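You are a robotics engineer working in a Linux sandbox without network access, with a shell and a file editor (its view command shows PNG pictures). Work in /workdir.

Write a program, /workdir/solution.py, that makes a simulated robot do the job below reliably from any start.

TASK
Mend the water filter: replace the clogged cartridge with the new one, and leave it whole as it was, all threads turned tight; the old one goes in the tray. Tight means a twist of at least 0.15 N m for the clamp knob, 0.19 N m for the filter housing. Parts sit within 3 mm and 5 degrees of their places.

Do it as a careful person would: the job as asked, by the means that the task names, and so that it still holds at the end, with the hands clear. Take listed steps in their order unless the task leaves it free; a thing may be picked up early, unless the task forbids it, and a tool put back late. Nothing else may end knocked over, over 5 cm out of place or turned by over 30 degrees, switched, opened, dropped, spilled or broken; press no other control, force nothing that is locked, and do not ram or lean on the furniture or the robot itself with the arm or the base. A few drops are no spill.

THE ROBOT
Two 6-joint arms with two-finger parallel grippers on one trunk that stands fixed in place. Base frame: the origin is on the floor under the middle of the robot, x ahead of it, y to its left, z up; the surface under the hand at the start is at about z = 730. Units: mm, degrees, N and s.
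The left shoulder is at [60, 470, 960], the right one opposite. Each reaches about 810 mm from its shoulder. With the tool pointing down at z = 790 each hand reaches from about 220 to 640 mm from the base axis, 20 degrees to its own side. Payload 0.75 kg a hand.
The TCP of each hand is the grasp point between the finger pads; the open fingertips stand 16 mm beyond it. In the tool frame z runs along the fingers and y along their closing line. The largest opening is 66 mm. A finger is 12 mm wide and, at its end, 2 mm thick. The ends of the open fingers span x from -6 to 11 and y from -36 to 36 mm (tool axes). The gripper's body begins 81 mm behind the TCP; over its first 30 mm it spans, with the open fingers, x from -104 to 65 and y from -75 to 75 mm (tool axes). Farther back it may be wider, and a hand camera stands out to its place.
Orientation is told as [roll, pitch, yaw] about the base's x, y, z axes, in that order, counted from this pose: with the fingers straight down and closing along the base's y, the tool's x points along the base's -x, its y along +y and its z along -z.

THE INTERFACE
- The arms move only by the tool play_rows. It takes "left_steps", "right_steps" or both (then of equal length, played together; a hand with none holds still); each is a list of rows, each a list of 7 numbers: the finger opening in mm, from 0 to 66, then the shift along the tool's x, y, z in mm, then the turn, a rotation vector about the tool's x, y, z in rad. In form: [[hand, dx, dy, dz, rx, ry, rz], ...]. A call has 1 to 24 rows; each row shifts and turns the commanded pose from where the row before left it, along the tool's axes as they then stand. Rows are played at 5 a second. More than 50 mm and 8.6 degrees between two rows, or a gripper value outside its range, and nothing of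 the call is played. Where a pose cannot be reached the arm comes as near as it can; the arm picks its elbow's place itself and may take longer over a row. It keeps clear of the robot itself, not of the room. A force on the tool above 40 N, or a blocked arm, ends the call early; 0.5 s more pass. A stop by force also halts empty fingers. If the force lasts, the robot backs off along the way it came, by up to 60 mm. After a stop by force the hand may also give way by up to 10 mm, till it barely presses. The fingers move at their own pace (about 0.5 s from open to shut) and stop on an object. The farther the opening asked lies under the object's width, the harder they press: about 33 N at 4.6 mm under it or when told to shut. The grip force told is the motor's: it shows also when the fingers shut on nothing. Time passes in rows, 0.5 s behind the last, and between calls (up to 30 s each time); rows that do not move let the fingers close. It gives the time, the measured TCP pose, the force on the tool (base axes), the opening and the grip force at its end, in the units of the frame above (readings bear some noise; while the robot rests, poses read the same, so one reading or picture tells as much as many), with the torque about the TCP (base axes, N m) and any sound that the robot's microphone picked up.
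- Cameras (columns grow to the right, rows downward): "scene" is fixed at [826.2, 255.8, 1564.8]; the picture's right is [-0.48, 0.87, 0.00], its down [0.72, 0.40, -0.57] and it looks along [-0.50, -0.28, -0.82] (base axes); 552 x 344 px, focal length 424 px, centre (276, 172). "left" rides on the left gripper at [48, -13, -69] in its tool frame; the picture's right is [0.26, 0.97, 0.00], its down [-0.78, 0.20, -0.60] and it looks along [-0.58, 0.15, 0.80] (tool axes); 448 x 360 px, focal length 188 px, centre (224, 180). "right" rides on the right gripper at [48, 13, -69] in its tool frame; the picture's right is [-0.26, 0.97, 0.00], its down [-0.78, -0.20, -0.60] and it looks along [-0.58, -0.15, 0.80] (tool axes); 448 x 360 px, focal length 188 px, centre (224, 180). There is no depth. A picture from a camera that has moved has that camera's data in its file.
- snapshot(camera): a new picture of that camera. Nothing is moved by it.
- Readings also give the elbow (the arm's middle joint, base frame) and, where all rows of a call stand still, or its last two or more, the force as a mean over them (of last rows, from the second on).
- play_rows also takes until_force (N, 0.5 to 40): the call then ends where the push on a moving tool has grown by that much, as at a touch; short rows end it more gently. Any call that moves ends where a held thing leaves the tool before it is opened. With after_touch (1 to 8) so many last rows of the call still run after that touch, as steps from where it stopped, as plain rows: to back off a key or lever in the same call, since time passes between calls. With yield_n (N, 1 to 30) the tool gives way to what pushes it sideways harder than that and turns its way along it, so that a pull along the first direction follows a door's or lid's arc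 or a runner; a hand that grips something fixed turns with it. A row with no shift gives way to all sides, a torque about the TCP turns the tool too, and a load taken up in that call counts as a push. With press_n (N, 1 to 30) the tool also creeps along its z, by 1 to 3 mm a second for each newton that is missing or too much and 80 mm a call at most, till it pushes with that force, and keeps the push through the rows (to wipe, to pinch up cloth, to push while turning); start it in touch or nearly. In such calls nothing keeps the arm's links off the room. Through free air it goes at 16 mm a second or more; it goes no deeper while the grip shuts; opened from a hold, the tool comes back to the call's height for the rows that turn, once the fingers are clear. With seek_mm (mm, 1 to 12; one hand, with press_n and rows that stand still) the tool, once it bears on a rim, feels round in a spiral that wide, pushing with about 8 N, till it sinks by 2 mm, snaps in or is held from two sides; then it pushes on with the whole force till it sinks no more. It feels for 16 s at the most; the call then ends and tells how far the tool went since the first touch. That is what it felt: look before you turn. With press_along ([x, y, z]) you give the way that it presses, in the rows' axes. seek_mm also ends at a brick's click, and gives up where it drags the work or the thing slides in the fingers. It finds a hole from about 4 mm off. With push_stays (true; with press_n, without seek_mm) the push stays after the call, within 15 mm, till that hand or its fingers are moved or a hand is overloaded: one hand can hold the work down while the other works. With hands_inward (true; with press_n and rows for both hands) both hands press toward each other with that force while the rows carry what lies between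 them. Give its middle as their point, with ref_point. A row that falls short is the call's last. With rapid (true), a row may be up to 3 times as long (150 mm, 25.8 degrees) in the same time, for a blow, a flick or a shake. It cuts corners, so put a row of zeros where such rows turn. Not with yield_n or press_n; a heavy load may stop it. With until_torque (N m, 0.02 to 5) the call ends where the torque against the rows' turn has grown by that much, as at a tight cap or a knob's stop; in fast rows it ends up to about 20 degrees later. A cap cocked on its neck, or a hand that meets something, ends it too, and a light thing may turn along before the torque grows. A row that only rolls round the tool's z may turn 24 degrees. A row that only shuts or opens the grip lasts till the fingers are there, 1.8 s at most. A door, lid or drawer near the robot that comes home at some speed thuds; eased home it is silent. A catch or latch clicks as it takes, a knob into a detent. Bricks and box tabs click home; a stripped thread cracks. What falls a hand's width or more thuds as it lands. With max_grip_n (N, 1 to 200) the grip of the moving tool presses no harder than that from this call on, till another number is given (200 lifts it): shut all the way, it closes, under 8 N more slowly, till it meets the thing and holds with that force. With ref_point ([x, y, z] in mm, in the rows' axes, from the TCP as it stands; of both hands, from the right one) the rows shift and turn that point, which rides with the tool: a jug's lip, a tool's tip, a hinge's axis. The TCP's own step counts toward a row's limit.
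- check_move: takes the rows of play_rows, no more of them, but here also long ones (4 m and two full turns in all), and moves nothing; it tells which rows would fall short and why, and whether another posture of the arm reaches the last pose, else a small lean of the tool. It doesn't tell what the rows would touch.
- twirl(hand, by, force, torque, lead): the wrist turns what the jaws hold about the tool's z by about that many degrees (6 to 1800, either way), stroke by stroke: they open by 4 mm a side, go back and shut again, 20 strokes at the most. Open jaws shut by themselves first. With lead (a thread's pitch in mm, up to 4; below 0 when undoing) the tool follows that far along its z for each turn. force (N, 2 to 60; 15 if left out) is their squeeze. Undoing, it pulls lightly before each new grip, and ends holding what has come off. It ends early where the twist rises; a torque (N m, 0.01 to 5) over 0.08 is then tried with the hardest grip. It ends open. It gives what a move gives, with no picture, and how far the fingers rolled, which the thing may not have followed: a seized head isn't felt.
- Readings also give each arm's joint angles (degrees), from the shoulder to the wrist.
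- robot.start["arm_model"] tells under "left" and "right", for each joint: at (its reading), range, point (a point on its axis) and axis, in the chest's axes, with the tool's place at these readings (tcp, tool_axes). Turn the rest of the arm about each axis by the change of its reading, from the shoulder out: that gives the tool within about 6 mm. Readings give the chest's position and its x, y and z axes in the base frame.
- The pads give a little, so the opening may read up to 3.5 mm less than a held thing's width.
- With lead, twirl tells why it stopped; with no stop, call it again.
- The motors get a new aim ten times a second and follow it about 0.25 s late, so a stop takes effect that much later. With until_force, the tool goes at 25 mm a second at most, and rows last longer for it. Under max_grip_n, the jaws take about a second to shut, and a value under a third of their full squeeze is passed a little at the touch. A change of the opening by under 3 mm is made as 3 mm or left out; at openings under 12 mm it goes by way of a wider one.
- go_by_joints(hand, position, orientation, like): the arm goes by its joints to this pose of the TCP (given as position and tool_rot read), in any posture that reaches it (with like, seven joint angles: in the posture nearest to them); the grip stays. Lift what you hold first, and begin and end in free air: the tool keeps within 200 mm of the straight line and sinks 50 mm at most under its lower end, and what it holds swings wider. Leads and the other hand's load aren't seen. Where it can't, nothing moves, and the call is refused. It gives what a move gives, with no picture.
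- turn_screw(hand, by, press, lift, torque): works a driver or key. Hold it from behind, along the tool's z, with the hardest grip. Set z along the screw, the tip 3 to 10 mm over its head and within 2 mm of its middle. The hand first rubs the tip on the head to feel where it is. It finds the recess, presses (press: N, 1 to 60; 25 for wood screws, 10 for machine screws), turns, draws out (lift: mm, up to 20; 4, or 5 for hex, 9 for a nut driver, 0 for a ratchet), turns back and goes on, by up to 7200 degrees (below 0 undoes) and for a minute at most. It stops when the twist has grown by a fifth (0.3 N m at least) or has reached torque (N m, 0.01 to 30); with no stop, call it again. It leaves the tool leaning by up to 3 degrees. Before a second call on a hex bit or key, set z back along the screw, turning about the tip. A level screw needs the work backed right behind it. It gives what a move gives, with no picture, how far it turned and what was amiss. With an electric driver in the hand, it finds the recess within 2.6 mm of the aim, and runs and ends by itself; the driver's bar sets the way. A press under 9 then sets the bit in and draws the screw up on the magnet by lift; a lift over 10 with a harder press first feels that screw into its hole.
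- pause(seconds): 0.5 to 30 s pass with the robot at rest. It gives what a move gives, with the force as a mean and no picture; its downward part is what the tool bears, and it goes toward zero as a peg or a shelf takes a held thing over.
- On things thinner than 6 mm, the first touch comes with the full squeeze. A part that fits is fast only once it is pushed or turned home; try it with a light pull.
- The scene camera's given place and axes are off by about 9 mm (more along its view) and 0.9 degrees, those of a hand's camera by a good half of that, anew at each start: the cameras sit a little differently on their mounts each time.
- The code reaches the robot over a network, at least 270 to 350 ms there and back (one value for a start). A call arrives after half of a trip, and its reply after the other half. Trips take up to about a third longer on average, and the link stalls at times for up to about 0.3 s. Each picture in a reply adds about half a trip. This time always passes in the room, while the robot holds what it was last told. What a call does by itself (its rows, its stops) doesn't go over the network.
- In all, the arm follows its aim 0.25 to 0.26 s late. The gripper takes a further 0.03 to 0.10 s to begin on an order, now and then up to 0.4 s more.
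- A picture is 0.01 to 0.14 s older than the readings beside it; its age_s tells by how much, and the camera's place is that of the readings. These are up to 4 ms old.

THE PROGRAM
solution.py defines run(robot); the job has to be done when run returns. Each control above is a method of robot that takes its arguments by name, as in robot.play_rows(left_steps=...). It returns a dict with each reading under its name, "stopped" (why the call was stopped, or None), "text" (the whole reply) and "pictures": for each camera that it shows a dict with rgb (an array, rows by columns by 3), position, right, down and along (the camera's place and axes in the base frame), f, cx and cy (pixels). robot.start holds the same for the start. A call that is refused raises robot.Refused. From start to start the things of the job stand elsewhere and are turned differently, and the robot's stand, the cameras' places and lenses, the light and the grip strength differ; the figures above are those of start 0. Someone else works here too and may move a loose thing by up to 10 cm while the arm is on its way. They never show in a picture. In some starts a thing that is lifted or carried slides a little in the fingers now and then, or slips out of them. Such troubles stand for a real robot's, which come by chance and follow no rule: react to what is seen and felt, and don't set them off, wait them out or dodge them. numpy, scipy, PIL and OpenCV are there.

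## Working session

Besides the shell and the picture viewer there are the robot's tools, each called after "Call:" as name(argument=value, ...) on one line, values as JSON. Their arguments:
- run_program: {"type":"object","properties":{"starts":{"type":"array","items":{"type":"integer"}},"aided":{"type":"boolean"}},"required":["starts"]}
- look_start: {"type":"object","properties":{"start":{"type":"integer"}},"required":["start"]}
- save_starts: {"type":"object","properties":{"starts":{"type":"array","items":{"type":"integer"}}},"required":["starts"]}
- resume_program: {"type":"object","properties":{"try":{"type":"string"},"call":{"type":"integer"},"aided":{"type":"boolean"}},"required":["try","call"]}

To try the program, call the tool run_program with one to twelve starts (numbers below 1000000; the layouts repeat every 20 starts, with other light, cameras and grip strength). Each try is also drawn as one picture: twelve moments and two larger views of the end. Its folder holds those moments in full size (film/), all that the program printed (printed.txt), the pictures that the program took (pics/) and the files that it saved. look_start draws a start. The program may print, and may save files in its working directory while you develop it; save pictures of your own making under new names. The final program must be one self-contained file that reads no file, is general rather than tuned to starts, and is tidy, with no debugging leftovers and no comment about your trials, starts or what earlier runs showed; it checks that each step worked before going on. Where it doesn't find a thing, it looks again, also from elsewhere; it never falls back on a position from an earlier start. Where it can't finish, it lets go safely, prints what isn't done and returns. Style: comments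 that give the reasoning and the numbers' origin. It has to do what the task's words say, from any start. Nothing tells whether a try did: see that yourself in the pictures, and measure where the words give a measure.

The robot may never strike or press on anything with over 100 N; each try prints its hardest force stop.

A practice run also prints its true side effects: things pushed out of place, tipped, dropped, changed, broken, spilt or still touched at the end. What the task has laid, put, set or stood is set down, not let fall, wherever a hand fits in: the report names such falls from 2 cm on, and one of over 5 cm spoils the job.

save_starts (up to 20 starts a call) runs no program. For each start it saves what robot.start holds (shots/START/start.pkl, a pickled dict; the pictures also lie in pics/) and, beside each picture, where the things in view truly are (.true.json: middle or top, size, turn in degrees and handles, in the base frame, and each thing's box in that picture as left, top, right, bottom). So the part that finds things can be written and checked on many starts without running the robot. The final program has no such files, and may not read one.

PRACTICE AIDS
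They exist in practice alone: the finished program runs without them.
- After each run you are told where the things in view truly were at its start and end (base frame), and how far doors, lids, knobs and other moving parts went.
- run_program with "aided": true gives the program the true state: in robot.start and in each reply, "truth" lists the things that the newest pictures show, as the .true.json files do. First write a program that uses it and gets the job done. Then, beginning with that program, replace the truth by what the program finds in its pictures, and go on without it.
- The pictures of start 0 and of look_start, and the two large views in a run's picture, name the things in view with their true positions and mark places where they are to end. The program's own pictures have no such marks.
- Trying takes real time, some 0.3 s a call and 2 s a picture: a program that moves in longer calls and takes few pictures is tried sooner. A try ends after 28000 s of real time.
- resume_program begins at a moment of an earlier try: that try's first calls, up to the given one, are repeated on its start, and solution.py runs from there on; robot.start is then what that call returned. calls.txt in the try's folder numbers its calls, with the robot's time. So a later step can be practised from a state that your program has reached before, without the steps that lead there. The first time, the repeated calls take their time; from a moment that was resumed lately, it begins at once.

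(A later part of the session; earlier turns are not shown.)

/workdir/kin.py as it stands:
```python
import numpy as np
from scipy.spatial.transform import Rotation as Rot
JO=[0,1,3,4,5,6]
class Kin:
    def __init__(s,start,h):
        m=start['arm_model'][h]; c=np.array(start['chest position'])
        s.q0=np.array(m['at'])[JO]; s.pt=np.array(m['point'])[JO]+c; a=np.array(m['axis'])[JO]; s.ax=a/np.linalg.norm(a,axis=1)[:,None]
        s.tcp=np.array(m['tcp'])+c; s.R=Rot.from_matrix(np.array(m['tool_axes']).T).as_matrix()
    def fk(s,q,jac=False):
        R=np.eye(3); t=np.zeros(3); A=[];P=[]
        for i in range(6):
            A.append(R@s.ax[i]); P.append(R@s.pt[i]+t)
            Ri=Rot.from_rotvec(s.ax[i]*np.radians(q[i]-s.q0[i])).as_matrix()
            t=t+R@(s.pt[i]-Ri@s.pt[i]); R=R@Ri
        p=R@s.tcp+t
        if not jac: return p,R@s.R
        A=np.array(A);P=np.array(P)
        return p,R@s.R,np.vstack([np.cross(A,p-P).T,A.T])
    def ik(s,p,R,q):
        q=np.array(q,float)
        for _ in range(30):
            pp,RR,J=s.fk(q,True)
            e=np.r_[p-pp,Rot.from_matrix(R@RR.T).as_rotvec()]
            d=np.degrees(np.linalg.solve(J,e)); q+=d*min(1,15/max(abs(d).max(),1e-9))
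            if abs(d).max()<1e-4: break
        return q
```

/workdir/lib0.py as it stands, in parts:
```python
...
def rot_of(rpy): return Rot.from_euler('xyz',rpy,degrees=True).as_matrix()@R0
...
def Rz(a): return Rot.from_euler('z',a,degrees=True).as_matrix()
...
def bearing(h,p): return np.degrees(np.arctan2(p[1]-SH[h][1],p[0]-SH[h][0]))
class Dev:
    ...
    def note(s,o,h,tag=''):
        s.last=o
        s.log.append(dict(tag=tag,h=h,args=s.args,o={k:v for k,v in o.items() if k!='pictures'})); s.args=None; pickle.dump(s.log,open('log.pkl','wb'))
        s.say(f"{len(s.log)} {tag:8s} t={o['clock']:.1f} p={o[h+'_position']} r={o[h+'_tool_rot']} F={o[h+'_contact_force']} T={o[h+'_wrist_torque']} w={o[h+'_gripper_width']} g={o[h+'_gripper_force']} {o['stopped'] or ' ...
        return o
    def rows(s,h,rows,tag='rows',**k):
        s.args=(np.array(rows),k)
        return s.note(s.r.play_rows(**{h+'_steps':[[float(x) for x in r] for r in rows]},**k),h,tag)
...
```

```bash
cd /workdir; cat > an1.py <<'E'
import sys; from lib0 import *; from kin import *
r=sys.argv[1]; st=pickle.load(open(r+'/start.pkl','rb')); L=pickle.load(open(r+'/log.pkl','rb')); h='right'
K=Kin(st,h); pc,Rc=K.fk(K.q0); prev=K.q0
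for i,l in enumerate(L[:int(sys.argv[2])]):
    if l['h']!=h: continue
    for row in l['args'][0]:
        pc=pc+Rc@row[1:4]; Rc=Rc@Rot.from_rotvec(row[4:]).as_matrix()
    o=l['o']; qr=np.array(o[h+'_joint angles'])[JO]
    q=K.ik(np.array(o[h+'_position']),rot_of(o[h+'_tool_rot']),qr); qc=K.ik(pc,Rc,qr)
    J=K.fk(q,True)[2]; tau=J.T@np.r_[np.array(o[h+'_contact_force'])/1000,o[h+'_wrist_torque']]
    if i>=int(sys.argv[3]): print(i,l['tag'][:4],'fk%.2f'%abs(q-qr).max(),'dq',np.round(q-prev,1),'e',qc-q,'tau',np.round(tau,1))
    prev=q
E
python3 an1.py runs/003_start5 56 0 | sed 's/  */ /g'
```

```text
1 move fk0.08 dq [ -1.5 23.4 -23.7 -0.1 -0.5 -38.1] e [-0.23 0.75 -0.73 0.01 0.41 -0.54] tau [-0.3 1.1 2.8 -0.1 1.6 0. ]
2 stil fk0.06 dq [-0.1 0.2 -0.3 0. 0. -0.2] e [-0.16 0.58 -0.44 0.01 0.4 -0.36] tau [0.4 0.8 2.5 0.2 1.5 0. ]
3 move fk0.08 dq [ -0.2 1.6 3.1 -0. -4. -40.5] e [-0.12 0.31 0.67 -0.01 -0.59 -0.24] tau [-0. -0.8 -1. 0. -0.3 0. ]
4 stil fk0.03 dq [-0. 0. 0.1 -0. -0.1 -0. ] e [-0.1 0.27 0.62 -0.01 -0.5 -0.21] tau [ 0.1 -0.8 -0.8 0. -0.1 0. ]
5 move fk0.08 dq [-0.1 0. 1.5 0.2 -1.4 79.4] e [ 0.06 -0.04 0.13 -0.12 0. 0.45] tau [-0.2 -0.7 -1.1 -0.1 -0.4 0. ]
6 stil fk0.08 dq [ 0. -0. 0.1 0. -0.1 0.1] e [ 0.06 -0.01 0.02 -0.12 0.08 0.35] tau [-0.1 -0.5 -0.7 -0. -0.2 -0. ]
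7 move fk0.06 dq [ 0.1 0. -0. -0.1 0.5 40.3] e [ 0.12 -0.32 -0.51 -0.08 0.12 0.59] tau [-0.3 0.3 0.4 -0.2 0.2 -0.1]
8 stil fk0.12 dq [-0. -0. -0. 0. -0.1 -0. ] e [ 0.13 -0.3 -0.49 -0.09 0.17 0.6 ] tau [ 0.5 0.9 1.5 0.1 0.8 -0. ]
9 move fk0.08 dq [ 0.3 -4.3 6.9 -0.4 -2.5 -140.7] e [-0.03 -1.6 0.48 0.17 -0.24 -0.57] tau [-0.2 -0.3 -2.7 -0.1 -1.9 0. ]
10 move fk0.08 dq [ -0. -0.5 0.6 0.2 -0.1 -17.8] e [-0.07 -1.76 0.78 0.04 -0.47 -0.63] tau [ 0.1 0.3 -2.4 0.1 -2. -0. ]
11 stil fk0.09 dq [ 0. -0.1 0.1 -0.1 0. -0. ] e [-0.11 -1.7 0.7 0.14 -0.47 -0.6 ] tau [-0.1 -0.2 -2.1 0. -1.5 0. ]
12 move fk0.08 dq [ -0.5 2. -4.2 0.7 -10. 77.7] e [ 0.12 0.36 0.03 -0.14 -0.56 0.41] tau [-0.1 0.7 2.6 0. 1.7 0. ]
13 stil fk0.11 dq [ 0.1 0.1 -0.1 -0.1 0.1 0.4] e [ 0.06 0.3 0.14 -0.07 -0.61 0.04] tau [ 0.3 0.9 2.3 0.1 1.4 -0. ]
14 move fk0.13 dq [ 0.2 1.4 1.4 -0.5 -12.1 0.8] e [ 0.02 0.67 0.35 0.06 -0.59 -0.08] tau [-0.3 -1.2 -1.1 -0.1 -0.3 0. ]
15 stil fk0.09 dq [ 0.1 0. 0.1 -0.2 -0.3 0.2] e [-0.05 0.65 0.23 0.22 -0.25 -0.23] tau [-0.5 -1.6 -1.3 -0.2 -0.3 -0. ]
16 move fk0.08 dq [ -5.2 4.4 -3.8 16.1 7.1 -50.9] e [-0.14 0.65 -0.48 0.17 0.15 -0.4 ] tau [ 0.4 0.6 2.5 -0.2 1.6 -0. ]
17 stil fk0.05 dq [-0. 0.1 -0.2 0. 0.1 -0.1] e [-0.12 0.58 -0.32 0.16 0.04 -0.3 ] tau [ 0.4 0.7 2.5 -0.2 1.5 -0. ]
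18 move fk0.15 dq [ 10. -0. -0.6 -31.3 0.2 100.8] e [ 0.13 0.41 -0.07 -0.13 -0.19 0.39] tau [-0.6 0.6 2.5 0.1 1.6 -0. ]
19 stil fk0.07 dq [ 0.1 0. -0.1 -0.2 0.1 0.2] e [ 0.06 0.37 0.01 0.07 -0.28 0.15] tau [-0.7 -0.1 1.2 -0. 0.9 0. ]
20 move fk0.03 dq [ -4.6 0.1 1.4 15.3 -2.9 -50. ] e [-0.3 0.11 -0.23 0.5 -0.01 -0.3 ] tau [-0.2 0.7 2.2 -0.1 1.2 -0. ]
21 stil fk0.04 dq [-0. 0. -0.1 0.1 0.1 -0.1] e [-0.26 0.09 -0.16 0.37 -0.06 -0.2 ] tau [ 0.3 0.5 2. 0. 1.2 -0.1]
22 move fk0.06 dq [-0.5 -7.4 1.9 0.7 -3. -0.7] e [-0.11 -1.68 0.55 -0.03 -0.69 0.18] tau [-0.1 0.2 -2.2 -0.1 -1.6 0. ]
23 stil fk0.14 dq [-0. -0.1 0.1 -0. 0. 0.1] e [-0.09 -1.61 0.49 0. -0.71 0.08] tau [-0.3 0.1 -2.5 -0.1 -1.8 0. ]
24 move fk0.06 dq [ 0. -9.6 8.3 -0.3 23.4 0.1] e [ 0.12 -1.16 0.07 -0.08 0.47 0.3 ] tau [ 0. -0.1 -2.4 0. -1.9 -0. ]
25 stil fk0.08 dq [ 0.1 0. -0.1 -0. 0.4 -0. ] e [ 0.04 -1.2 0.15 -0.07 0.03 0.31] tau [-0.2 0.5 -1.3 -0.1 -1.4 0. ]
26 move fk0.10 dq [ 0.1 9. -13.9 -0.3 19.2 0.4] e [ 0.01 0.66 -0.45 0.15 0.27 0.1 ] tau [-0.1 0.7 2.5 -0. 1.5 0. ]
27 stil fk0.12 dq [ 0. 0.1 -0.3 0. 0.3 0. ] e [-0.01 0.53 -0.11 0.15 -0.04 0.09] tau [ 0.1 0.6 2.2 0. 1.2 -0. ]
28 move fk0.10 dq [ 0.1 3.7 6.4 0.3 -28.7 0. ] e [-0.05 0.55 0.46 -0.06 -0.63 -0.14] tau [-0.2 -1.3 -1. -0.1 -0. 0. ]
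29 stil fk0.12 dq [-0. 0.1 -0. 0. -0.1 -0. ] e [-0.04 0.43 0.5 -0.06 -0.55 -0.13] tau [-0.1 -1.2 -0.7 -0. 0.1 0. ]
30 move fk0.07 dq [ -0.1 -5.2 8.8 -0. -11.5 -0.4] e [-0.01 -1.65 0.67 -0.18 -0.74 0.05] tau [ 0.1 0.1 -2.6 0.1 -1.8 0. ]
31 rand fk0.04 dq [ 0.2 -0.3 0.3 -0.8 -0.1 0.4] e [ 0.08 -1.75 0.56 0. -0.1 -0.03] tau [-0.1 -0.1 -2.2 0. -1.7 0. ]
32 rand fk0.14 dq [ 0. -0.2 0.4 -0.1 0. -0.2] e [ 0.14 -1.53 0.3 0. 0.03 -0.06] tau [ 0.2 0.3 -2.4 0.1 -1.8 0. ]
33 rand fk0.12 dq [ 0.3 -0.1 0.1 -0. -0. 0.1] e [-0.04 -1.54 0.32 0.17 -0.39 -0.26] tau [-0.3 0.8 -0.7 -0.1 -0.9 0. ]
34 rand fk0.07 dq [ 0.2 -1.3 3.8 -1.3 -6.2 -1.7] e [ 0.18 -1.63 0.63 -0.27 -0.77 0.23] tau [ 0.1 0.2 -2.3 0.1 -1.5 0.1]
35 rand fk0.05 dq [ 0.3 -0.1 0.4 -0.7 -0.7 0.3] e [ 0.11 -1.53 0.39 -0.11 -0.39 0.36] tau [ 0.2 0.5 -2.2 0. -1.5 0. ]
36 rand fk0.05 dq [ 0. -0.7 1.7 0.3 -1.5 0.1] e [ 0.09 -1.71 0.8 -0.08 -0.89 0.19] tau [ 0. 0.3 -2.4 -0. -1.6 -0. ]
37 rand fk0.07 dq [-0. -0.1 0.2 0.4 -0.3 -0.1] e [-0.31 -1.3 -0.09 0.38 -0.27 -0.54] tau [ 0.7 1.8 1.4 0.2 0.2 -0. ]
38 rand fk0.10 dq [-0.1 -0. -0.1 -0. -0. -0.6] e [-0.14 -1.06 -0.13 -0.23 -0.18 0.06] tau [-0.2 0.4 -0.7 0. -0.5 0.1]
39 stil fk0.07 dq [-0. -0. -0. 0. -0. -0.] e [-0.1 -1.02 -0.09 -0.25 -0.16 0.11] tau [ 0.1 1.2 -0. 0.1 -0.3 0.1]
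40 move fk0.16 dq [-0.8 0. -5.9 1.9 8.1 1.6] e [-0.14 -0.33 -0.65 0. 0.41 0.38] tau [ 0.4 1.3 2. 0.1 0.8 -0. ]
41 rand fk0.06 dq [ 0.2 0. -1. -0.3 1.1 0.3] e [ 0.15 -0.38 -0.07 -0.41 -0.22 0.22] tau [-0. 1. 2.2 0. 1. -0. ]
42 rand fk0.09 dq [-0.1 -0. 0.7 1. -2.1 -0.4] e [-0.37 -0.77 0.36 0.37 -0.29 -0.6 ] tau [ 0.3 -0.1 -1.6 0.1 -1. 0. ]
43 rand fk0.09 dq [-0. 0. -0.2 -0. 1.3 0.1] e [-0.08 -0.86 -0.08 0.14 -0.23 -0.45] tau [-0.2 1.9 2. -0.1 0.6 0. ]
44 rand fk0.07 dq [-0. -0. 0. 0. -0.1 -0.4] e [ 0.08 -0.74 -0.18 -0.11 -0.21 -0.04] tau [-0.1 1.1 1.4 -0. 0.4 0. ]
45 rand fk0.08 dq [ 0. 0. -0.1 0.8 -0.3 -0.1] e [-0.1 -0.93 0.31 0.12 -0.73 -0.17] tau [ 0. 0.5 -0.1 -0. -0.1 -0. ]
46 rand fk0.05 dq [-0.2 -0. 0.2 -0.4 -0.1 0.9] e [-0.12 -1.15 0.59 -0.18 -0.22 0.31] tau [ 0. -0.7 -2.4 0.1 -1.5 0. ]
47 rand fk0.13 dq [-0.7 -0. 0.2 1.4 -0.1 -1. ] e [-0.07 -0.9 0.48 0.03 -0.53 -0.12] tau [ 0.5 -0.4 -2.4 0.2 -1.4 0. ]
48 rand fk0.10 dq [-0. 0. -0.1 -0.2 0.1 0.6] e [ 0.23 -0.61 -0.33 -0.45 -0.17 0.29] tau [-0.1 1.1 1. -0. 0.3 -0. ]
49 stil fk0.10 dq [-0. -0.1 -0. 0. -0.1 -0. ] e [ 0.25 -0.56 -0.29 -0.45 -0.06 0.32] tau [ 0.2 0.8 0.9 0.1 0.3 -0. ]
50 move fk0.11 dq [ 0.8 0. -0.3 -2.3 0.8 0.5] e [ 0.16 0.28 -0.27 -0.34 -0. 0.27] tau [-0.2 0.8 2.2 -0. 1.1 -0. ]
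51 rand fk0.08 dq [ 0.1 -0.1 -0.2 -0.2 0.4 0.1] e [ 0.12 0.17 -0. -0.48 -0.28 0.27] tau [0.1 0.9 2.5 0.1 1.3 0. ]
52 rand fk0.09 dq [ 0.1 0. -0. -0.4 0. -0. ] e [ 0.02 0.29 0.22 -0.1 -0.61 -0.09] tau [-0.4 -0.4 0.8 -0.1 0.8 0. ]
53 rand fk0.08 dq [-0. 0.1 0.2 0.6 -1.7 -0.1] e [-0.14 0.16 0.87 0.24 -0.91 -0.31] tau [-0.2 -1.2 -1.3 -0.1 -0.4 -0. ]
54 rand fk0.11 dq [-0.1 -0.1 2. 0.1 -1. -0.2] e [-0.17 -1.14 0.78 -0.13 -0.85 -0.31] tau [ 0.6 -0.4 -2.1 0.2 -1.2 -0. ]
55 rand fk0.11 dq [-0.4 -0.5 2.3 0.1 -2.6 -1.1] e [-0.25 -1.56 0.57 0.22 -0.58 -0.35] tau [ 0.1 -0. -2.3 -0. -1.4 -0. ]
```

```bash
cd /workdir
cat > mont.py <<'E'
import sys,glob,pickle,cv2,numpy as np
def mont(ims,cols,out='tmp/z.png',sc=1):
    H=max(i.shape[0] for i in ims);W=max(i.shape[1] for i in ims)
    ims=[cv2.copyMakeBorder(i,0,H-i.shape[0],0,W-i.shape[1],0) for i in ims]
    while len(ims)%cols: ims.append(ims[0]*0)
    m=np.vstack([np.hstack(ims[i:i+cols]) for i in range(0,len(ims),cols)])
    if sc!=1: m=cv2.resize(m,None,fx=sc,fy=sc,interpolation=cv2.INTER_CUBIC if sc>1 else cv2.INTER_AREA)
    cv2.imwrite(out,m)
def load(f):
    o=pickle.load(open(f,'rb')); return o,list(o['pictures'].values())[0]
if __name__=='__main__':
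    r=sys.argv[1]; cols=int(sys.argv[2]); sc=float(sys.argv[3]); ims=[]
    for n in sys.argv[4:]:
        f=glob.glob(f'{r}/s_{int(n):03d}_*.pkl')[0]; im=np.ascontiguousarray(load(f)[1]['rgb'][:,:,::-1]); cv2.putText(im,n,(3,15),0,.5,(0,255,255),1); ims.append(im)
    mont(ims,cols,sc=sc)
E
python3 mont.py runs/003_start4 4 0.9 1 2 3 4 5 7 8 9 11 12 21 23
```

```text
(no output)
```

View /workdir/tmp/z.png

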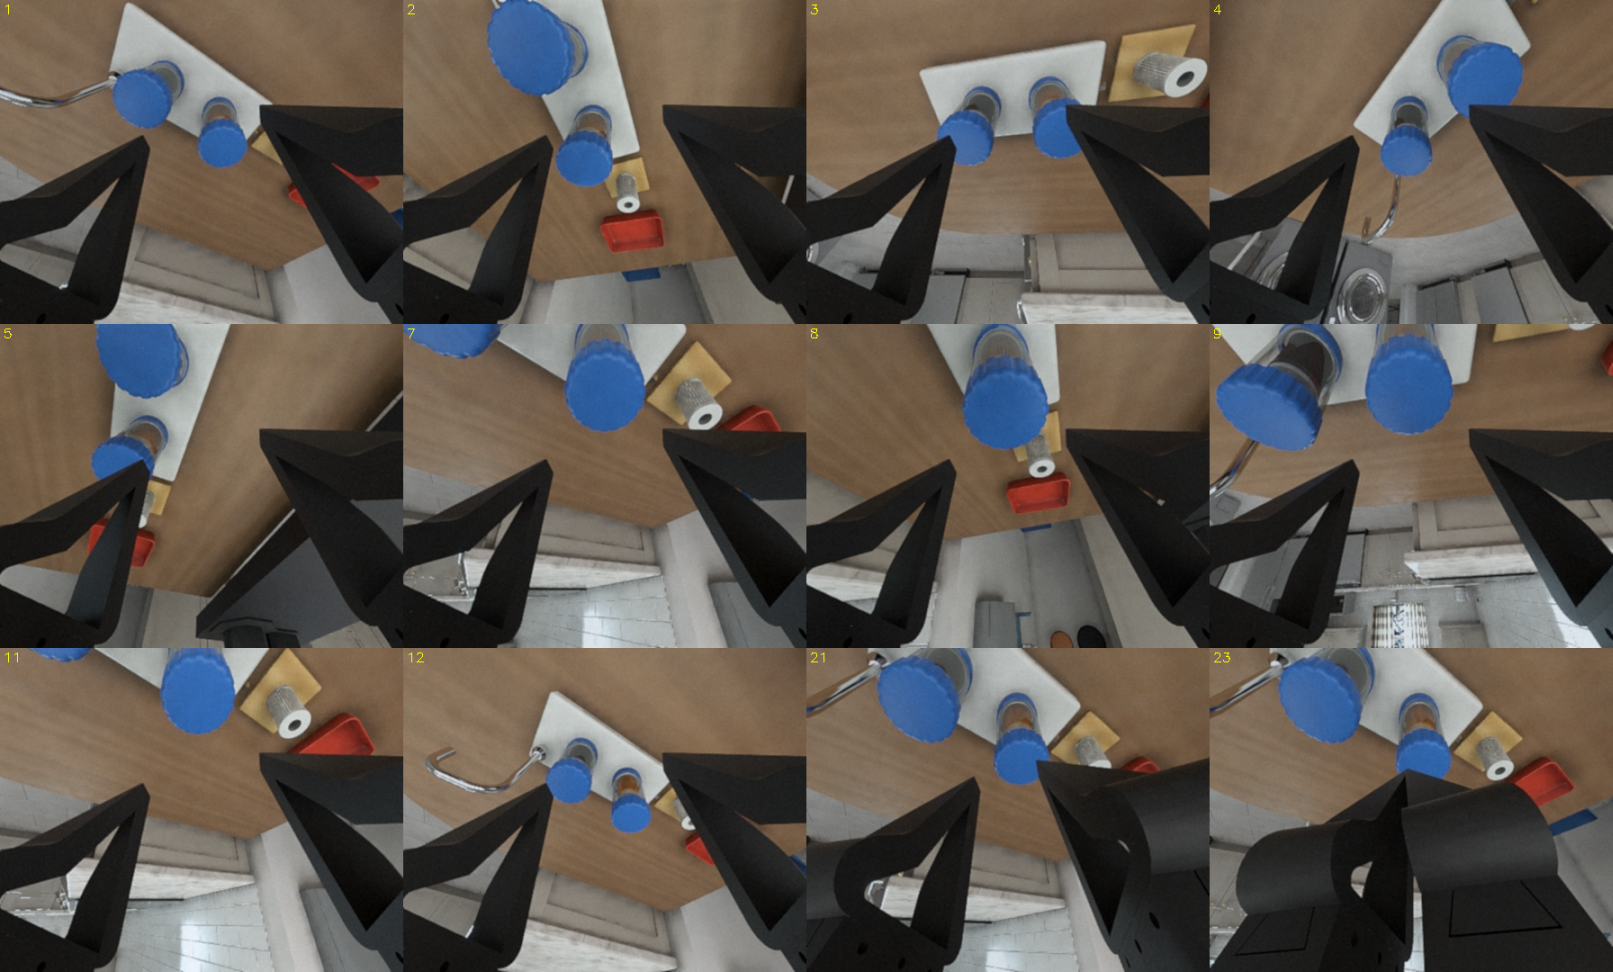

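```bash
cd /workdir; cat > vis0.py <<'E'
import numpy as np, cv2
from scipy.spatial.transform import Rotation as Rot
from scipy.ndimage import map_coordinates
from scipy.optimize import least_squares
def rv(v): return cv2.Rodrigues(np.asarray(v,float))[0]
class View:
    def __init__(s,pic):
        s.rgb=pic['rgb'].astype(np.float32); s.p=np.array(pic['position'],float)
        s.R=Rot.from_matrix(np.array([pic['right'],pic['down'],pic['along']]).T).as_matrix()
        s.f=pic['f']; s.c=np.array([pic['cx'],pic['cy']])-.5
    def proj(s,X,p=None,R=None):
        Y=(np.asarray(X,float)-(s.p if p is None else p))@(s.R if R is None else R)
        return s.c+s.f*Y[...,:2]/np.maximum(Y[...,2:],5)
    def ray(s,uv): 
        uv=np.asarray(uv,float); return np.concatenate([(uv-s.c)/s.f,np.ones(uv.shape[:-1]+(1,))],-1)@s.R.T
    def hit(s,uv,z):
        d=s.ray(uv); return s.p+d*((z-s.p[2])/d[...,2:])
def rings(prof,n=48):
    a=np.arange(n)*2*np.pi/n
    return np.vstack([np.c_[r*np.cos(a),r*np.sin(a),np.full(n,z)] for r,z in prof])
def rbox(x0,x1,y0,y1,z0,z1,r):
    P=[]
    for k,(x,y) in enumerate([(x1-r,y1-r),(x0+r,y1-r),(x0+r,y0+r),(x1-r,y0+r)]):
        for a in np.radians(k*90+np.array([0,30,60,90])):
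            for z,i in [(z0,0),(z1-r,0),(z1-.3*r,.3*r),(z1,r)]: P.append([x+(r-i)*np.cos(a),y+(r-i)*np.sin(a),z])
    return np.array(P)
def outline(v,P,gap=2.5):
    """samples on the silhouette: indices of hull ends, fraction, image normal"""
    uv=v.proj(P); k=cv2.convexHull(uv.astype(np.float32),returnPoints=False,clockwise=False)[:,0]; k2=np.roll(k,-1)
    d=uv[k2]-uv[k]; L=np.linalg.norm(d,axis=1); S=np.r_[0,np.cumsum(L)]
    t=np.arange(gap/2,S[-1],max(gap,S[-1]/1500)); j=np.clip(np.searchsorted(S,t)-1,0,len(k)-1); fr=(t-S[j])/np.maximum(L[j],1e-9)
    z=np.maximum((P-v.p)@v.R[:,2],5); fr=fr*z[k[j]]/(fr*z[k[j]]+(1-fr)*z[k2[j]])
    n=np.c_[d[j,1],-d[j,0]]/np.maximum(L[j,None],1e-9)
    return k[j],k2[j],fr[:,None],n
def chroma(c):
    c=c+8; return np.log(c[...,0]/c[...,2]),np.log(c[...,1]**2/(c[...,0]*c[...,2]))/2,c.mean(-1)-8
def blue(c): u,g,l=chroma(c); return (u<-.45)&(l>25)
def white(c): u,g,l=chroma(c); return (abs(u)<.27)&(l>85)&(abs(g)<.12)
def dark(c): u,g,l=chroma(c); return (l<55)&(u>-.45)
def wood(c): u,g,l=chroma(c); return (u>.3)&(l>45)
def notblue(c): return ~blue(c)&~dark(c)
def edges(v,uv,n,reach,inside,outside):
    t=np.arange(-reach-3,reach+3.01,.5); q=uv[:,None]+t[None,:,None]*n[:,None]
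    H,W=v.rgb.shape[:2]; ok=(q[...,0]>0)&(q[...,0]<W-1)&(q[...,1]>0)&(q[...,1]<H-1)
    if not len(uv): return np.zeros(0),np.zeros(0,bool)
    C=cv2.remap(v.rgb,q[...,0].astype(np.float32),q[...,1].astype(np.float32),cv2.INTER_LINEAR,borderMode=cv2.BORDER_REPLICATE)
    a,b=C[:,:-10],C[:,10:]; tt=t[5:-5]
    g=np.linalg.norm(C[:,7:-3]-C[:,3:-7],axis=2)*(inside(a)&outside(b)&ok[:,:-10]&ok[:,10:])
    j=np.argmax(g*(1-.5*abs(tt)/(reach+1)),axis=1); i=np.arange(len(uv)); good=g[i,j]>8
    seg=C[i[:,None],j[:,None]+np.arange(11)]; lo=seg[:,:2].mean(1); hi=seg[:,-2:].mean(1); d=hi-lo
    w=np.clip(((seg-lo[:,None])*d[:,None]).sum(2)/np.maximum((d*d).sum(1),1)[:,None],0,1)
    return tt[j]+(5.5-w.sum(1))*.5,good
def measure(v,shapes,reach):
    out=[]
    for P,ins,outs in shapes:
        a,b,fr,n=outline(v,P); uv=v.proj(P[a]*(1-fr)+P[b]*fr); d,ok=edges(v,uv,n,reach,ins,outs)
        out.append((a[ok],b[ok],fr[ok],n[ok],(uv+d[:,None]*n)[ok]))
    return out
def resid(v,shapes,M,p=None,R=None):
    return np.concatenate([((v.proj(P[a]*(1-fr)+P[b]*fr,p,R)-q)*n).sum(1) for (P,_,_),(a,b,fr,n,q) in zip(shapes,M)])
def fitcam(v,shapes,reaches=(25,12,6,3,2),piv=None):
    for reach in reaches:
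        M=measure(v,shapes,reach); p0,Ra=v.p.copy(),v.R.copy()
        f=lambda x:np.r_[resid(v,shapes,M,p0+x[:3],rv(x[3:]/200)@Ra),x*.02]
        r=least_squares(f,np.zeros(6),loss='cauchy',f_scale=max(.4,reach/4),max_nfev=20)
        v.p=p0+r.x[:3]; v.R=rv(r.x[3:]/200)@Ra
    return M,r.fun[:-6]
def draw(v,shapes,M=None,sc=2):
    im=cv2.resize(v.rgb[:,:,::-1].astype(np.uint8),None,fx=sc,fy=sc,interpolation=cv2.INTER_CUBIC)
    for k,(P,_,_) in enumerate(shapes):
        a,b,fr,n=outline(v,P)
        for u in v.proj(P[a]*(1-fr)+P[b]*fr): cv2.circle(im,tuple(np.clip(np.round((u+.5)*sc-.5),-9999,9999).astype(int).tolist()),0,(0,0,255),-1)
        if M:
            for u in M[k][4]: cv2.circle(im,tuple(np.round((u+.5)*sc-.5).astype(int).tolist()),0,(0,255,0),-1)
    return im
E
cat > an2.py <<'E'
from lib0 import *; from vis0 import *; from mont import *; from kin import *
TR={'4':(490,-28,490,-128),'5':(486,-150,482,-250),'8':(537,-119,533,-219)}
D0=dict(rc=28.6,zc0=862,rf=29,zf0=764,zf1=776,x0=-60,x1=60,y0=-180,y1=70,zb=760,rb=4,sep=100)
def model(D,tr):
    yaw=np.degrees(np.arctan2(tr[1]-tr[3],tr[0]-tr[2]))-90; T=lambda P:P@Rz(yaw).T+[tr[0],tr[1],0]
    S=[]
    for y in (0,-D['sep']):
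        S.append((T(rings([(D['rc'],D['zc0']),(D['rc'],884)])+[0,y,0]),blue,notblue))
        S.append((T(rings([(D['rf'],D['zf0']),(D['rf'],D['zf1'])])+[0,y,0]),blue,white))
    S.append((T(rbox(D['x0'],D['x1'],D['y0'],D['y1'],730,D['zb'],D['rb'])),white,wood))
    return S
if __name__=='__main__':
  data=[];ims=[]
  for st in TR:
    for n in range(1,24):
        o,pic=load(f'runs/003_start{st}/s_{n:03d}_right.pkl'); v=View(pic); S=model(D0,TR[st])
        fitcam(v,S[:4],(25,12)); M,r=fitcam(v,S,(20,12,6,3)); data.append((st,n,v,o))
  keys=[k for k in D0 if k not in('sep',)]; D=dict(D0)
  use=[d for d in data if d[1]<=15]
  for it in range(5):
    Ms=[measure(v,model(D,TR[st]),[6,4,3,2,2][it]) for st,n,v,o in use]
    # Schur-style step on the shared dimensions
    A=np.eye(len(keys))*.05; B=np.zeros(len(keys))
    for (st,n,v,o),M in zip(use,Ms):
        S=model(D,TR[st]); r=resid(v,S,M); w=1/np.sqrt(1+(r/[3,1.5,.7,.5,.5][it])**2)
        Jd=np.array([(resid(v,model({**D,k:D[k]+.05},TR[st]),M)-r)/.05 for k in keys]).T*w[:,None]
        Jc=np.array([(resid(v,S,M,v.p+e[:3],rv(e[3:]/200)@v.R)-r)/.05 for e in np.eye(6)*.05]).T*w[:,None]
        Q=np.linalg.qr(Jc)[0]; Jd-=Q@(Q.T@Jd); A+=Jd.T@Jd; B+=Jd.T@(r*w)
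    for k,d in zip(keys,-np.linalg.solve(A,B)): D[k]+=d
    print({k:round(float(x),1) for k,x in D.items()})
    for st,n,v,o in data: v.M,v.r=fitcam(v,model(D,TR[st]),(6,3,2))
  pickle.dump((D,[(st,n,v.p,v.R,o['last'],{k:x for k,x in o['pictures']['right'].items() if k!='rgb'},len(v.r),np.median(abs(v.r))) for st,n,v,o in data]),open('tmp/fit1.pkl','wb'))
  mont([draw(v,model(D,TR[st]),v.M)[:440] for st,n,v,o in data if (st,n) in [('4',1),('4',3),('5',9),('8',7)]],2)
E
python3 an2.py; python3 - <<'E'
import sys; sys.path.insert(0,'/workdir')
from lib0 import *; from vis0 import *
D,F=pickle.load(open('/workdir/tmp/fit1.pkl','rb'))
for st,n,p,R,last,pic,k,m in F:
    if n>14 and st!='4': continue
    pic['rgb']=np.zeros((1,1,3)); v=View(pic); t=np.array(last['right_position']); dR=R@v.R.T; b=bearing('right',t); B=Rz(b).T
    print(st,n,k,'%.2f'%m,'rot',np.round(B@np.degrees(Rot.from_matrix(dR).as_rotvec()),1),'tcp',np.round(B@(p+dR@(t-v.p)-t),1),np.round(last['right_tool_rot']))
E
```

```text
{'rc': 28.6, 'zc0': 864.3, 'rf': 28.5, 'zf0': 764.1, 'zf1': 789.7, 'x0': -59.8, 'x1': 60.6, 'y0': -184.9, 'y1': 74.9, 'zb': 764.0, 'rb': 5.1, 'sep': 100.0}
{'rc': 28.6, 'zc0': 864.5, 'rf': 28.5, 'zf0': 764.4, 'zf1': 793.7, 'x0': -59.7, 'x1': 61.3, 'y0': -186.4, 'y1': 76.5, 'zb': 762.7, 'rb': 4.6, 'sep': 100.0}
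{'rc': 28.7, 'zc0': 864.5, 'rf': 28.5, 'zf0': 764.4, 'zf1': 794.9, 'x0': -59.7, 'x1': 61.5, 'y0': -186.8, 'y1': 76.8, 'zb': 762.2, 'rb': 4.6, 'sep': 100.0}
{'rc': 28.7, 'zc0': 864.5, 'rf': 28.5, 'zf0': 764.3, 'zf1': 796.1, 'x0': -59.7, 'x1': 61.7, 'y0': -187.0, 'y1': 76.9, 'zb': 762.0, 'rb': 4.6, 'sep': 100.0}
{'rc': 28.7, 'zc0': 864.5, 'rf': 28.5, 'zf0': 764.3, 'zf1': 797.2, 'x0': -59.7, 'x1': 61.8, 'y0': -187.1, 'y1': 77.0, 'zb': 761.9, 'rb': 4.6, 'sep': 100.0}
4 1 339 0.11 rot [-2.4  1.7  0.1] tcp [ 3.3 -5.3  4.5] [ 0.  1. 46.]
4 2 356 0.19 rot [-2.8  1.3  0.6] tcp [ 4.1 -2.5  4.6] [ 1.  1. 86.]
4 3 320 0.12 rot [-2.3  1.8  0.5] tcp [ 3.  -8.2  4.9] [0. 0. 6.]
4 4 331 0.13 rot [-2.2  1.6  0.6] tcp [ 0.  -8.6  5.3] [  0.  -0. -34.]
4 5 302 0.20 rot [-2.7  1.3  0.9] tcp [ 2.5 -1.   4.2] [  0.  -0. 126.]
4 6 313 0.14 rot [-2.7  1.5  0.5] tcp [ 4.1 -5.2  4.8] [  0. -12.  46.]
4 7 251 0.17 rot [-2.7  1.6  0.6] tcp [ 3.7 -4.8  4.4] [ -0. -20.  46.]
4 8 226 0.21 rot [-3.1  1.5  0.3] tcp [ 2.9 -1.5  2.7] [ -0. -20.  86.]
4 9 362 0.20 rot [-2.4  1.4  0.3] tcp [ 2.3 -6.9  7. ] [  0. -20.   6.]
4 10 307 0.23 rot [-2.8  1.6  0.2] tcp [ 3.7 -4.7  4.6] [ -0. -15.  46.]
4 11 206 0.59 rot [ 6.6 14.5 -0. ] tcp [ 27.  -20.9   0.6] [  0. -22.  46.]
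4 12 266 0.12 rot [-2.5  2.2  0.8] tcp [ 6.  -6.2  6.7] [ 0. -1. 46.]
4 13 250 0.12 rot [-2.2  2.1  0.2] tcp [ 6.7 -5.4  6.9] [ 0. 13. 46.]
4 14 385 0.13 rot [-2.5  1.6  0.7] tcp [ 4.5 -5.7  4.9] [-0. -4. 46.]
4 15 383 0.15 rot [-2.6  1.8  1.1] tcp [ 3.9 -4.6  4.3] [ -2. -18.  49.]
4 16 334 0.15 rot [-2.6  1.9  0.8] tcp [ 4.2 -5.2  4.4] [  2. -17.  45.]
4 17 379 0.15 rot [-2.6  1.8  1.1] tcp [ 4.1 -5.1  4.1] [  0. -16.  48.]
4 18 357 0.13 rot [-2.6  1.8  1.1] tcp [ 4.3 -5.2  4.9] [ -3. -16.  46.]
4 19 274 0.13 rot [-2.7  1.7  0.7] tcp [ 4.2 -4.4  4.6] [ -3. -19.  50.]
4 20 330 0.14 rot [-2.6  1.8  0.8] tcp [ 4.5 -5.2  4.6] [ -0. -16.  46.]
4 21 319 0.14 rot [-2.6  1.8  0.8] tcp [ 4.4 -5.2  4.6] [ -0. -16.  46.]
4 22 314 0.15 rot [-2.6  1.8  0.8] tcp [ 4.5 -5.3  4.7] [ -0. -16.  46.]
4 23 307 0.15 rot [-2.6  1.8  0.8] tcp [ 4.6 -5.2  4.8] [ -0. -16.  46.]
5 1 341 0.12 rot [-0.1 -2.  -1. ] tcp [ 9.4 -1.9 -0.4] [ 0. -1. 37.]
5 2 225 0.40 rot [10.4 10.5 -1. ] tcp [ 32.5 -14.1   7.9] [ 0.  0. 77.]
5 3 313 0.15 rot [ 0.2 -2.1 -1. ] tcp [ 3.5 -4.6 -0.7] [-0.  0. -3.]
5 4 326 0.10 rot [ 0.4 -2.5 -0.9] tcp [-3.2 -2.5 -0.8] [ -1.   0. -43.]
5 5 266 0.17 rot [-0.7 -2.6 -1. ] tcp [10.5 10.8 -2. ] [  1.   0. 116.]
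5 6 353 0.14 rot [-0.1 -2.2 -1. ] tcp [ 9.4 -1.4  2.3] [  0. -11.  37.]
5 7 209 0.15 rot [-0.1 -2.2 -1. ] tcp [ 9.2 -1.4  5.3] [ -0. -21.  37.]
5 8 185 0.55 rot [-12.5   8.3  -5.2] tcp [23.9 14.2  1.6] [  0. -20.  77.]
5 9 367 0.16 rot [ 0.8 -2.5 -0.1] tcp [ 3.4 -3.   3.7] [ -0. -20.  -3.]
5 10 274 0.19 rot [-0.1 -2.2 -1. ] tcp [ 9.3 -1.3  3.3] [ -0. -15.  37.]
5 11 142 0.49 rot [15.  17.4 -1.5] tcp [ 47.6 -31.   -8.3] [  0. -23.  37.]
5 12 273 0.11 rot [-0.2 -1.7 -1.1] tcp [10.3 -0.9  0.9] [ 0. -1. 37.]
5 13 172 0.44 rot [13.7 15.7 -1.1] tcp [ 53.9 -38.5  21. ] [-0. 14. 37.]
5 14 403 0.14 rot [-0.1 -2.1 -0.9] tcp [ 9.2 -1.6  0.2] [ 0. -5. 37.]
8 1 357 0.16 rot [-0.4 -1.3  1.8] tcp [ 8.3  2.4 -5.7] [-0. -0. 36.]
8 2 334 0.17 rot [-0.7 -2.   1.7] tcp [ 7.1  8.1 -6.5] [-0.  0. 77.]
8 3 333 0.14 rot [ 0.1 -1.2  1.8] tcp [ 5.5 -1.  -6.2] [-0.  1. -3.]
8 4 356 0.12 rot [ 0.5 -1.4  1.8] tcp [ 0.6 -2.5 -6. ] [ -1.   0. -44.]
8 5 299 0.18 rot [-0.5 -2.3  1.8] tcp [ 4.1 10.8 -6.7] [  0.   0. 116.]
8 6 342 0.17 rot [-0.8 -1.6  1.6] tcp [ 9.5  3.1 -3.3] [  0. -12.  37.]
8 7 205 0.23 rot [-1.2 -1.6  1.2] tcp [10.5  3.6 -0.8] [  0. -20.  36.]
8 8 232 0.82 rot [-14.    9.7  -2.7] tcp [22.4 20.2 -6.9] [  0. -20.  76.]
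8 9 377 0.27 rot [-0.3 -1.1  1.9] tcp [ 7.1 -1.6 -1.8] [  0. -20.  -4.]
8 10 296 0.22 rot [-1.  -1.6  1.4] tcp [ 9.7  3.3 -2.5] [ -0. -15.  36.]
8 11 163 0.58 rot [16.7 20.5  0.7] tcp [ 49.3 -26.  -17.6] [  0. -23.  37.]
8 12 284 0.13 rot [-0.5 -1.   1.6] tcp [ 9.4  3.  -4. ] [ 0. -1. 36.]
8 13 254 0.14 rot [ 0.  -1.   1.8] tcp [ 6.4  2.6 -7.4] [-0. 14. 36.]
8 14 419 0.16 rot [-0.6 -1.5  1.8] tcp [ 8.8  3.2 -5.2] [ 0. -5. 36.]
```

View /workdir/tmp/z.png

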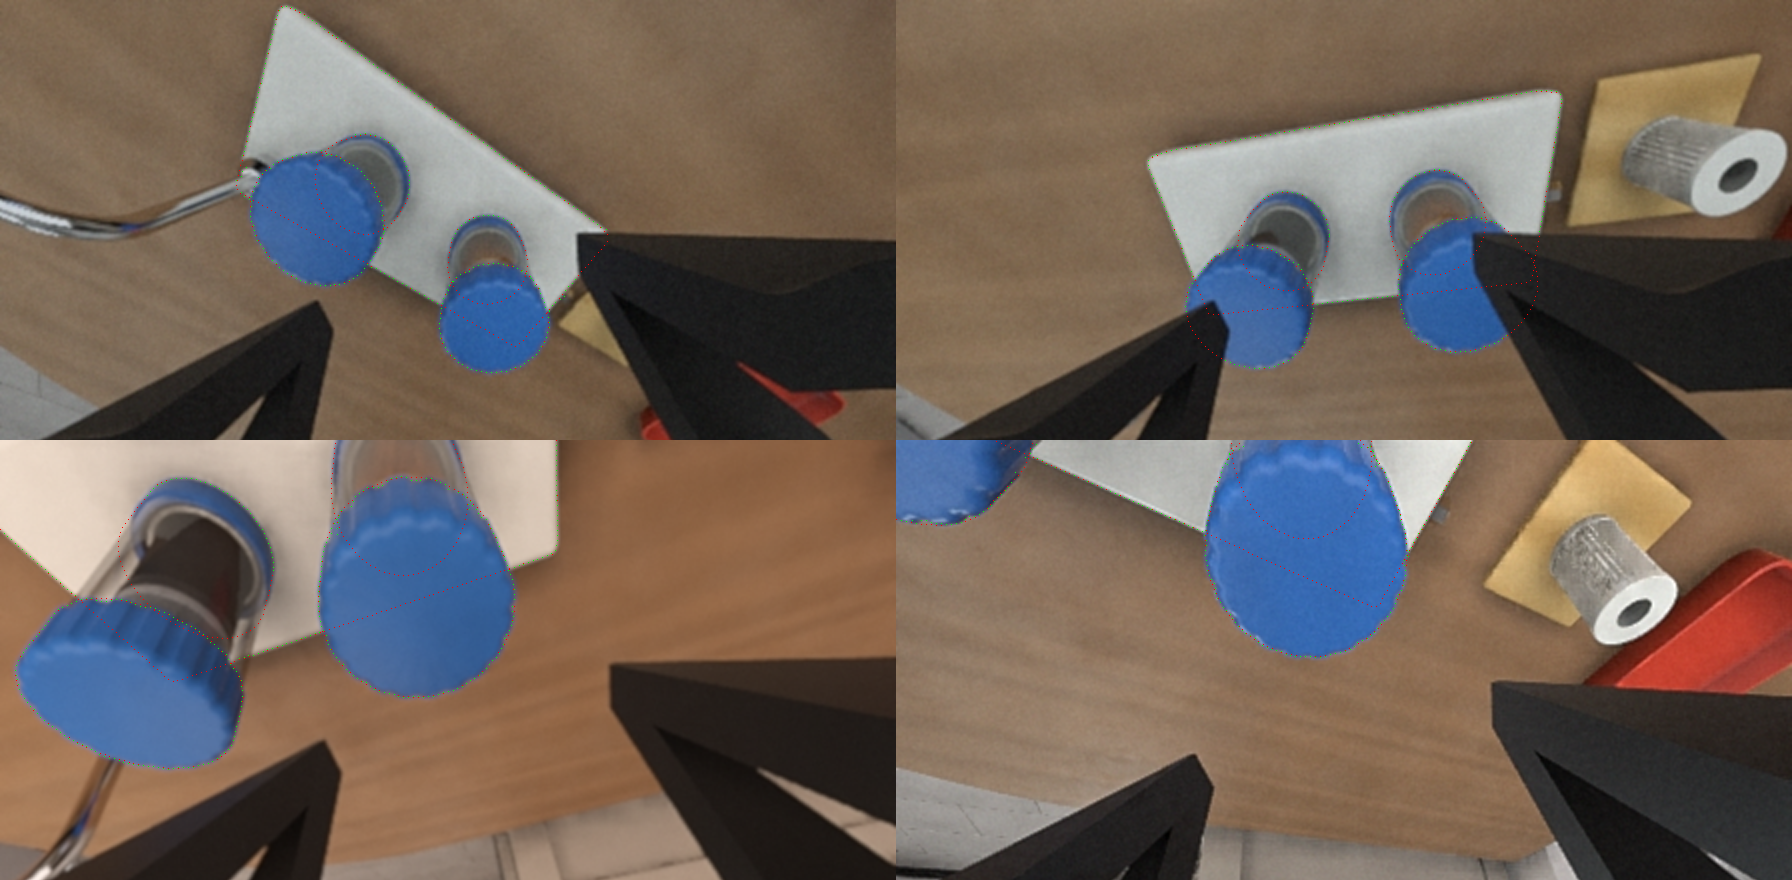

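```bash
cd /workdir
sed -i "s/^D0=.*/D0=dict(rc=28.6,zc0=864.5,rf=28.5,zf0=764,zf1=776,x0=-60,x1=60,y0=-185,y1=75,zb=764,rb=5,sep=100)/; s/k not in('sep',)/k not in('sep','zf1')/; s/fitcam(v,S\[:4\],(25,12)); M,r=fitcam(v,S,(20,12,6,3)); data.append((st,n,v,o))/v.p0,v.R0=v.p,v.R\n        if n>1: pv=data[-1][2]; v.R=pv.R@pv.R0.T@v.R; v.p=v.p+pv.p-pv.p0\n        M,r=fitcam(v,S,(20,12,6,3) if n==1 else (10,6,3)); data.append((st,n,v,o))/" an2.py; python3 an2.py | tail -1; cat > an3.py <<'E'
from lib0 import *; from vis0 import *; from kin import *
D,F=pickle.load(open('/workdir/tmp/fit1.pkl','rb')); h='right'
for s in '458':
    st=pickle.load(open(f'runs/003_start{s}/start.pkl','rb')); K=Kin(st,h); rows=[]
    for stt,n,p,R,last,pic,k,m in F:
        if stt!=s or n>19 or k<230 or m>.3: continue
        pic['rgb']=np.zeros((1,1,3)); v=View(pic); t=np.array(last[h+'_position']); Rt=rot_of(last[h+'_tool_rot'])
        q=K.ik(t,Rt,np.array(last[h+'_joint angles'])[JO]); rows.append((n,q,Rt.T@(v.p-t),Rt.T@v.R,p,R))
    cp=np.median([r[2] for r in rows],0); cR=Rot.from_matrix([r[3] for r in rows]).mean().as_matrix()
    print('mount',cp,np.round(cR.T,4).tolist(),np.std([r[2] for r in rows],0))
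    def res(x):
        o=[]
        for n,q,_,_,p,R in rows:
            t,Rt=K.fk(q+x[:6]); t=t+x[12:15]; Rc=Rt@rv(np.radians(x[9:12]))@cR; pc=t+Rt@(cp+x[6:9])
            dR=R@Rc.T; o.append(np.r_[p+dR@(t-pc)-t,3*np.degrees(Rot.from_matrix(dR).as_rotvec())])
        return np.array(o)
    r=least_squares(lambda x:np.r_[res(x).ravel(),x[:6]/2*.5,x[6:9]/4*.5,x[9:12]/.4*.5,x[12:]/3*.5],np.zeros(15),loss='soft_l1')
    print(s,'dq',r.x[:6],'cam',r.x[6:12],'t',r.x[12:]); e=res(r.x); e[:,3:]/=3; print(' rms',np.sqrt((e**2).mean(0)),'max',abs(e).max(0))
E
python3 an3.py
```

```text
{'rc': 28.7, 'zc0': 864.6, 'rf': 28.6, 'zf0': 764.4, 'zf1': 776.0, 'x0': -59.8, 'x1': 61.9, 'y0': -187.2, 'y1': 77.2, 'zb': 761.7, 'rb': 4.8, 'sep': 100.0}
mount [ 47.76  13.63 -68.38] [[-0.256, 0.9667, 0.0003], [-0.7761, -0.2053, -0.5963], [-0.5764, -0.1529, 0.8028]] [0.52 0.32 0.17]
4 dq [ 0.52  0.61 -0.6  -2.4   1.52 -0.28] cam [-4.5  -1.89 -5.57  0.14  0.26 -0.01] t [3.31 2.52 1.92]
 rms [0.38 0.31 0.71 0.12 0.16 0.11] max [0.85 0.72 2.23 0.33 0.37 0.4 ]
mount [ 48.03  13.26 -68.74] [[-0.256, 0.9667, -0.0005], [-0.7754, -0.2056, -0.597], [-0.5772, -0.1525, 0.8022]] [0.31 0.21 0.18]
5 dq [-0.18  0.59 -0.78 -0.16 -2.41  0.77] cam [-7.97 -6.94  0.66  0.04  0.6   0.06] t [-12.14   0.73   0.73]
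 rms [0.32 0.27 0.62 0.11 0.2  0.08] max [0.86 0.6  1.71 0.29 0.55 0.17]
mount [ 47.2   12.17 -68.28] [[-0.2557, 0.9668, -0.001], [-0.776, -0.2059, -0.5962], [-0.5766, -0.1517, 0.8028]] [0.32 0.39 0.22]
8 dq [ 0.12  0.55 -0.9   0.11 -1.43 -1.61] cam [-6.88 -0.7   5.93  0.48  0.42 -0.07] t [-6.43 -1.72  0.31]
 rms [0.29 0.25 0.72 0.12 0.17 0.07] max [0.61 0.56 1.87 0.3  0.36 0.14]
```

```bash
cd /workdir
python3 - <<'E'
from mont import *
ims=[]
for r,n in [('003_start5',1),('003_start5',20),('003_start5',21),('003_start5',22),('003_start5',23),('003_start8',1)]:
    im=load(f'runs/{r}/s_{n:03d}_right.pkl')[1]['rgb'][70:250,90:380,::-1]
    ims.append(((im/255.)**.55*255).astype(np.uint8))
mont(ims,3,sc=2)
E
```

```text
(no output)
```

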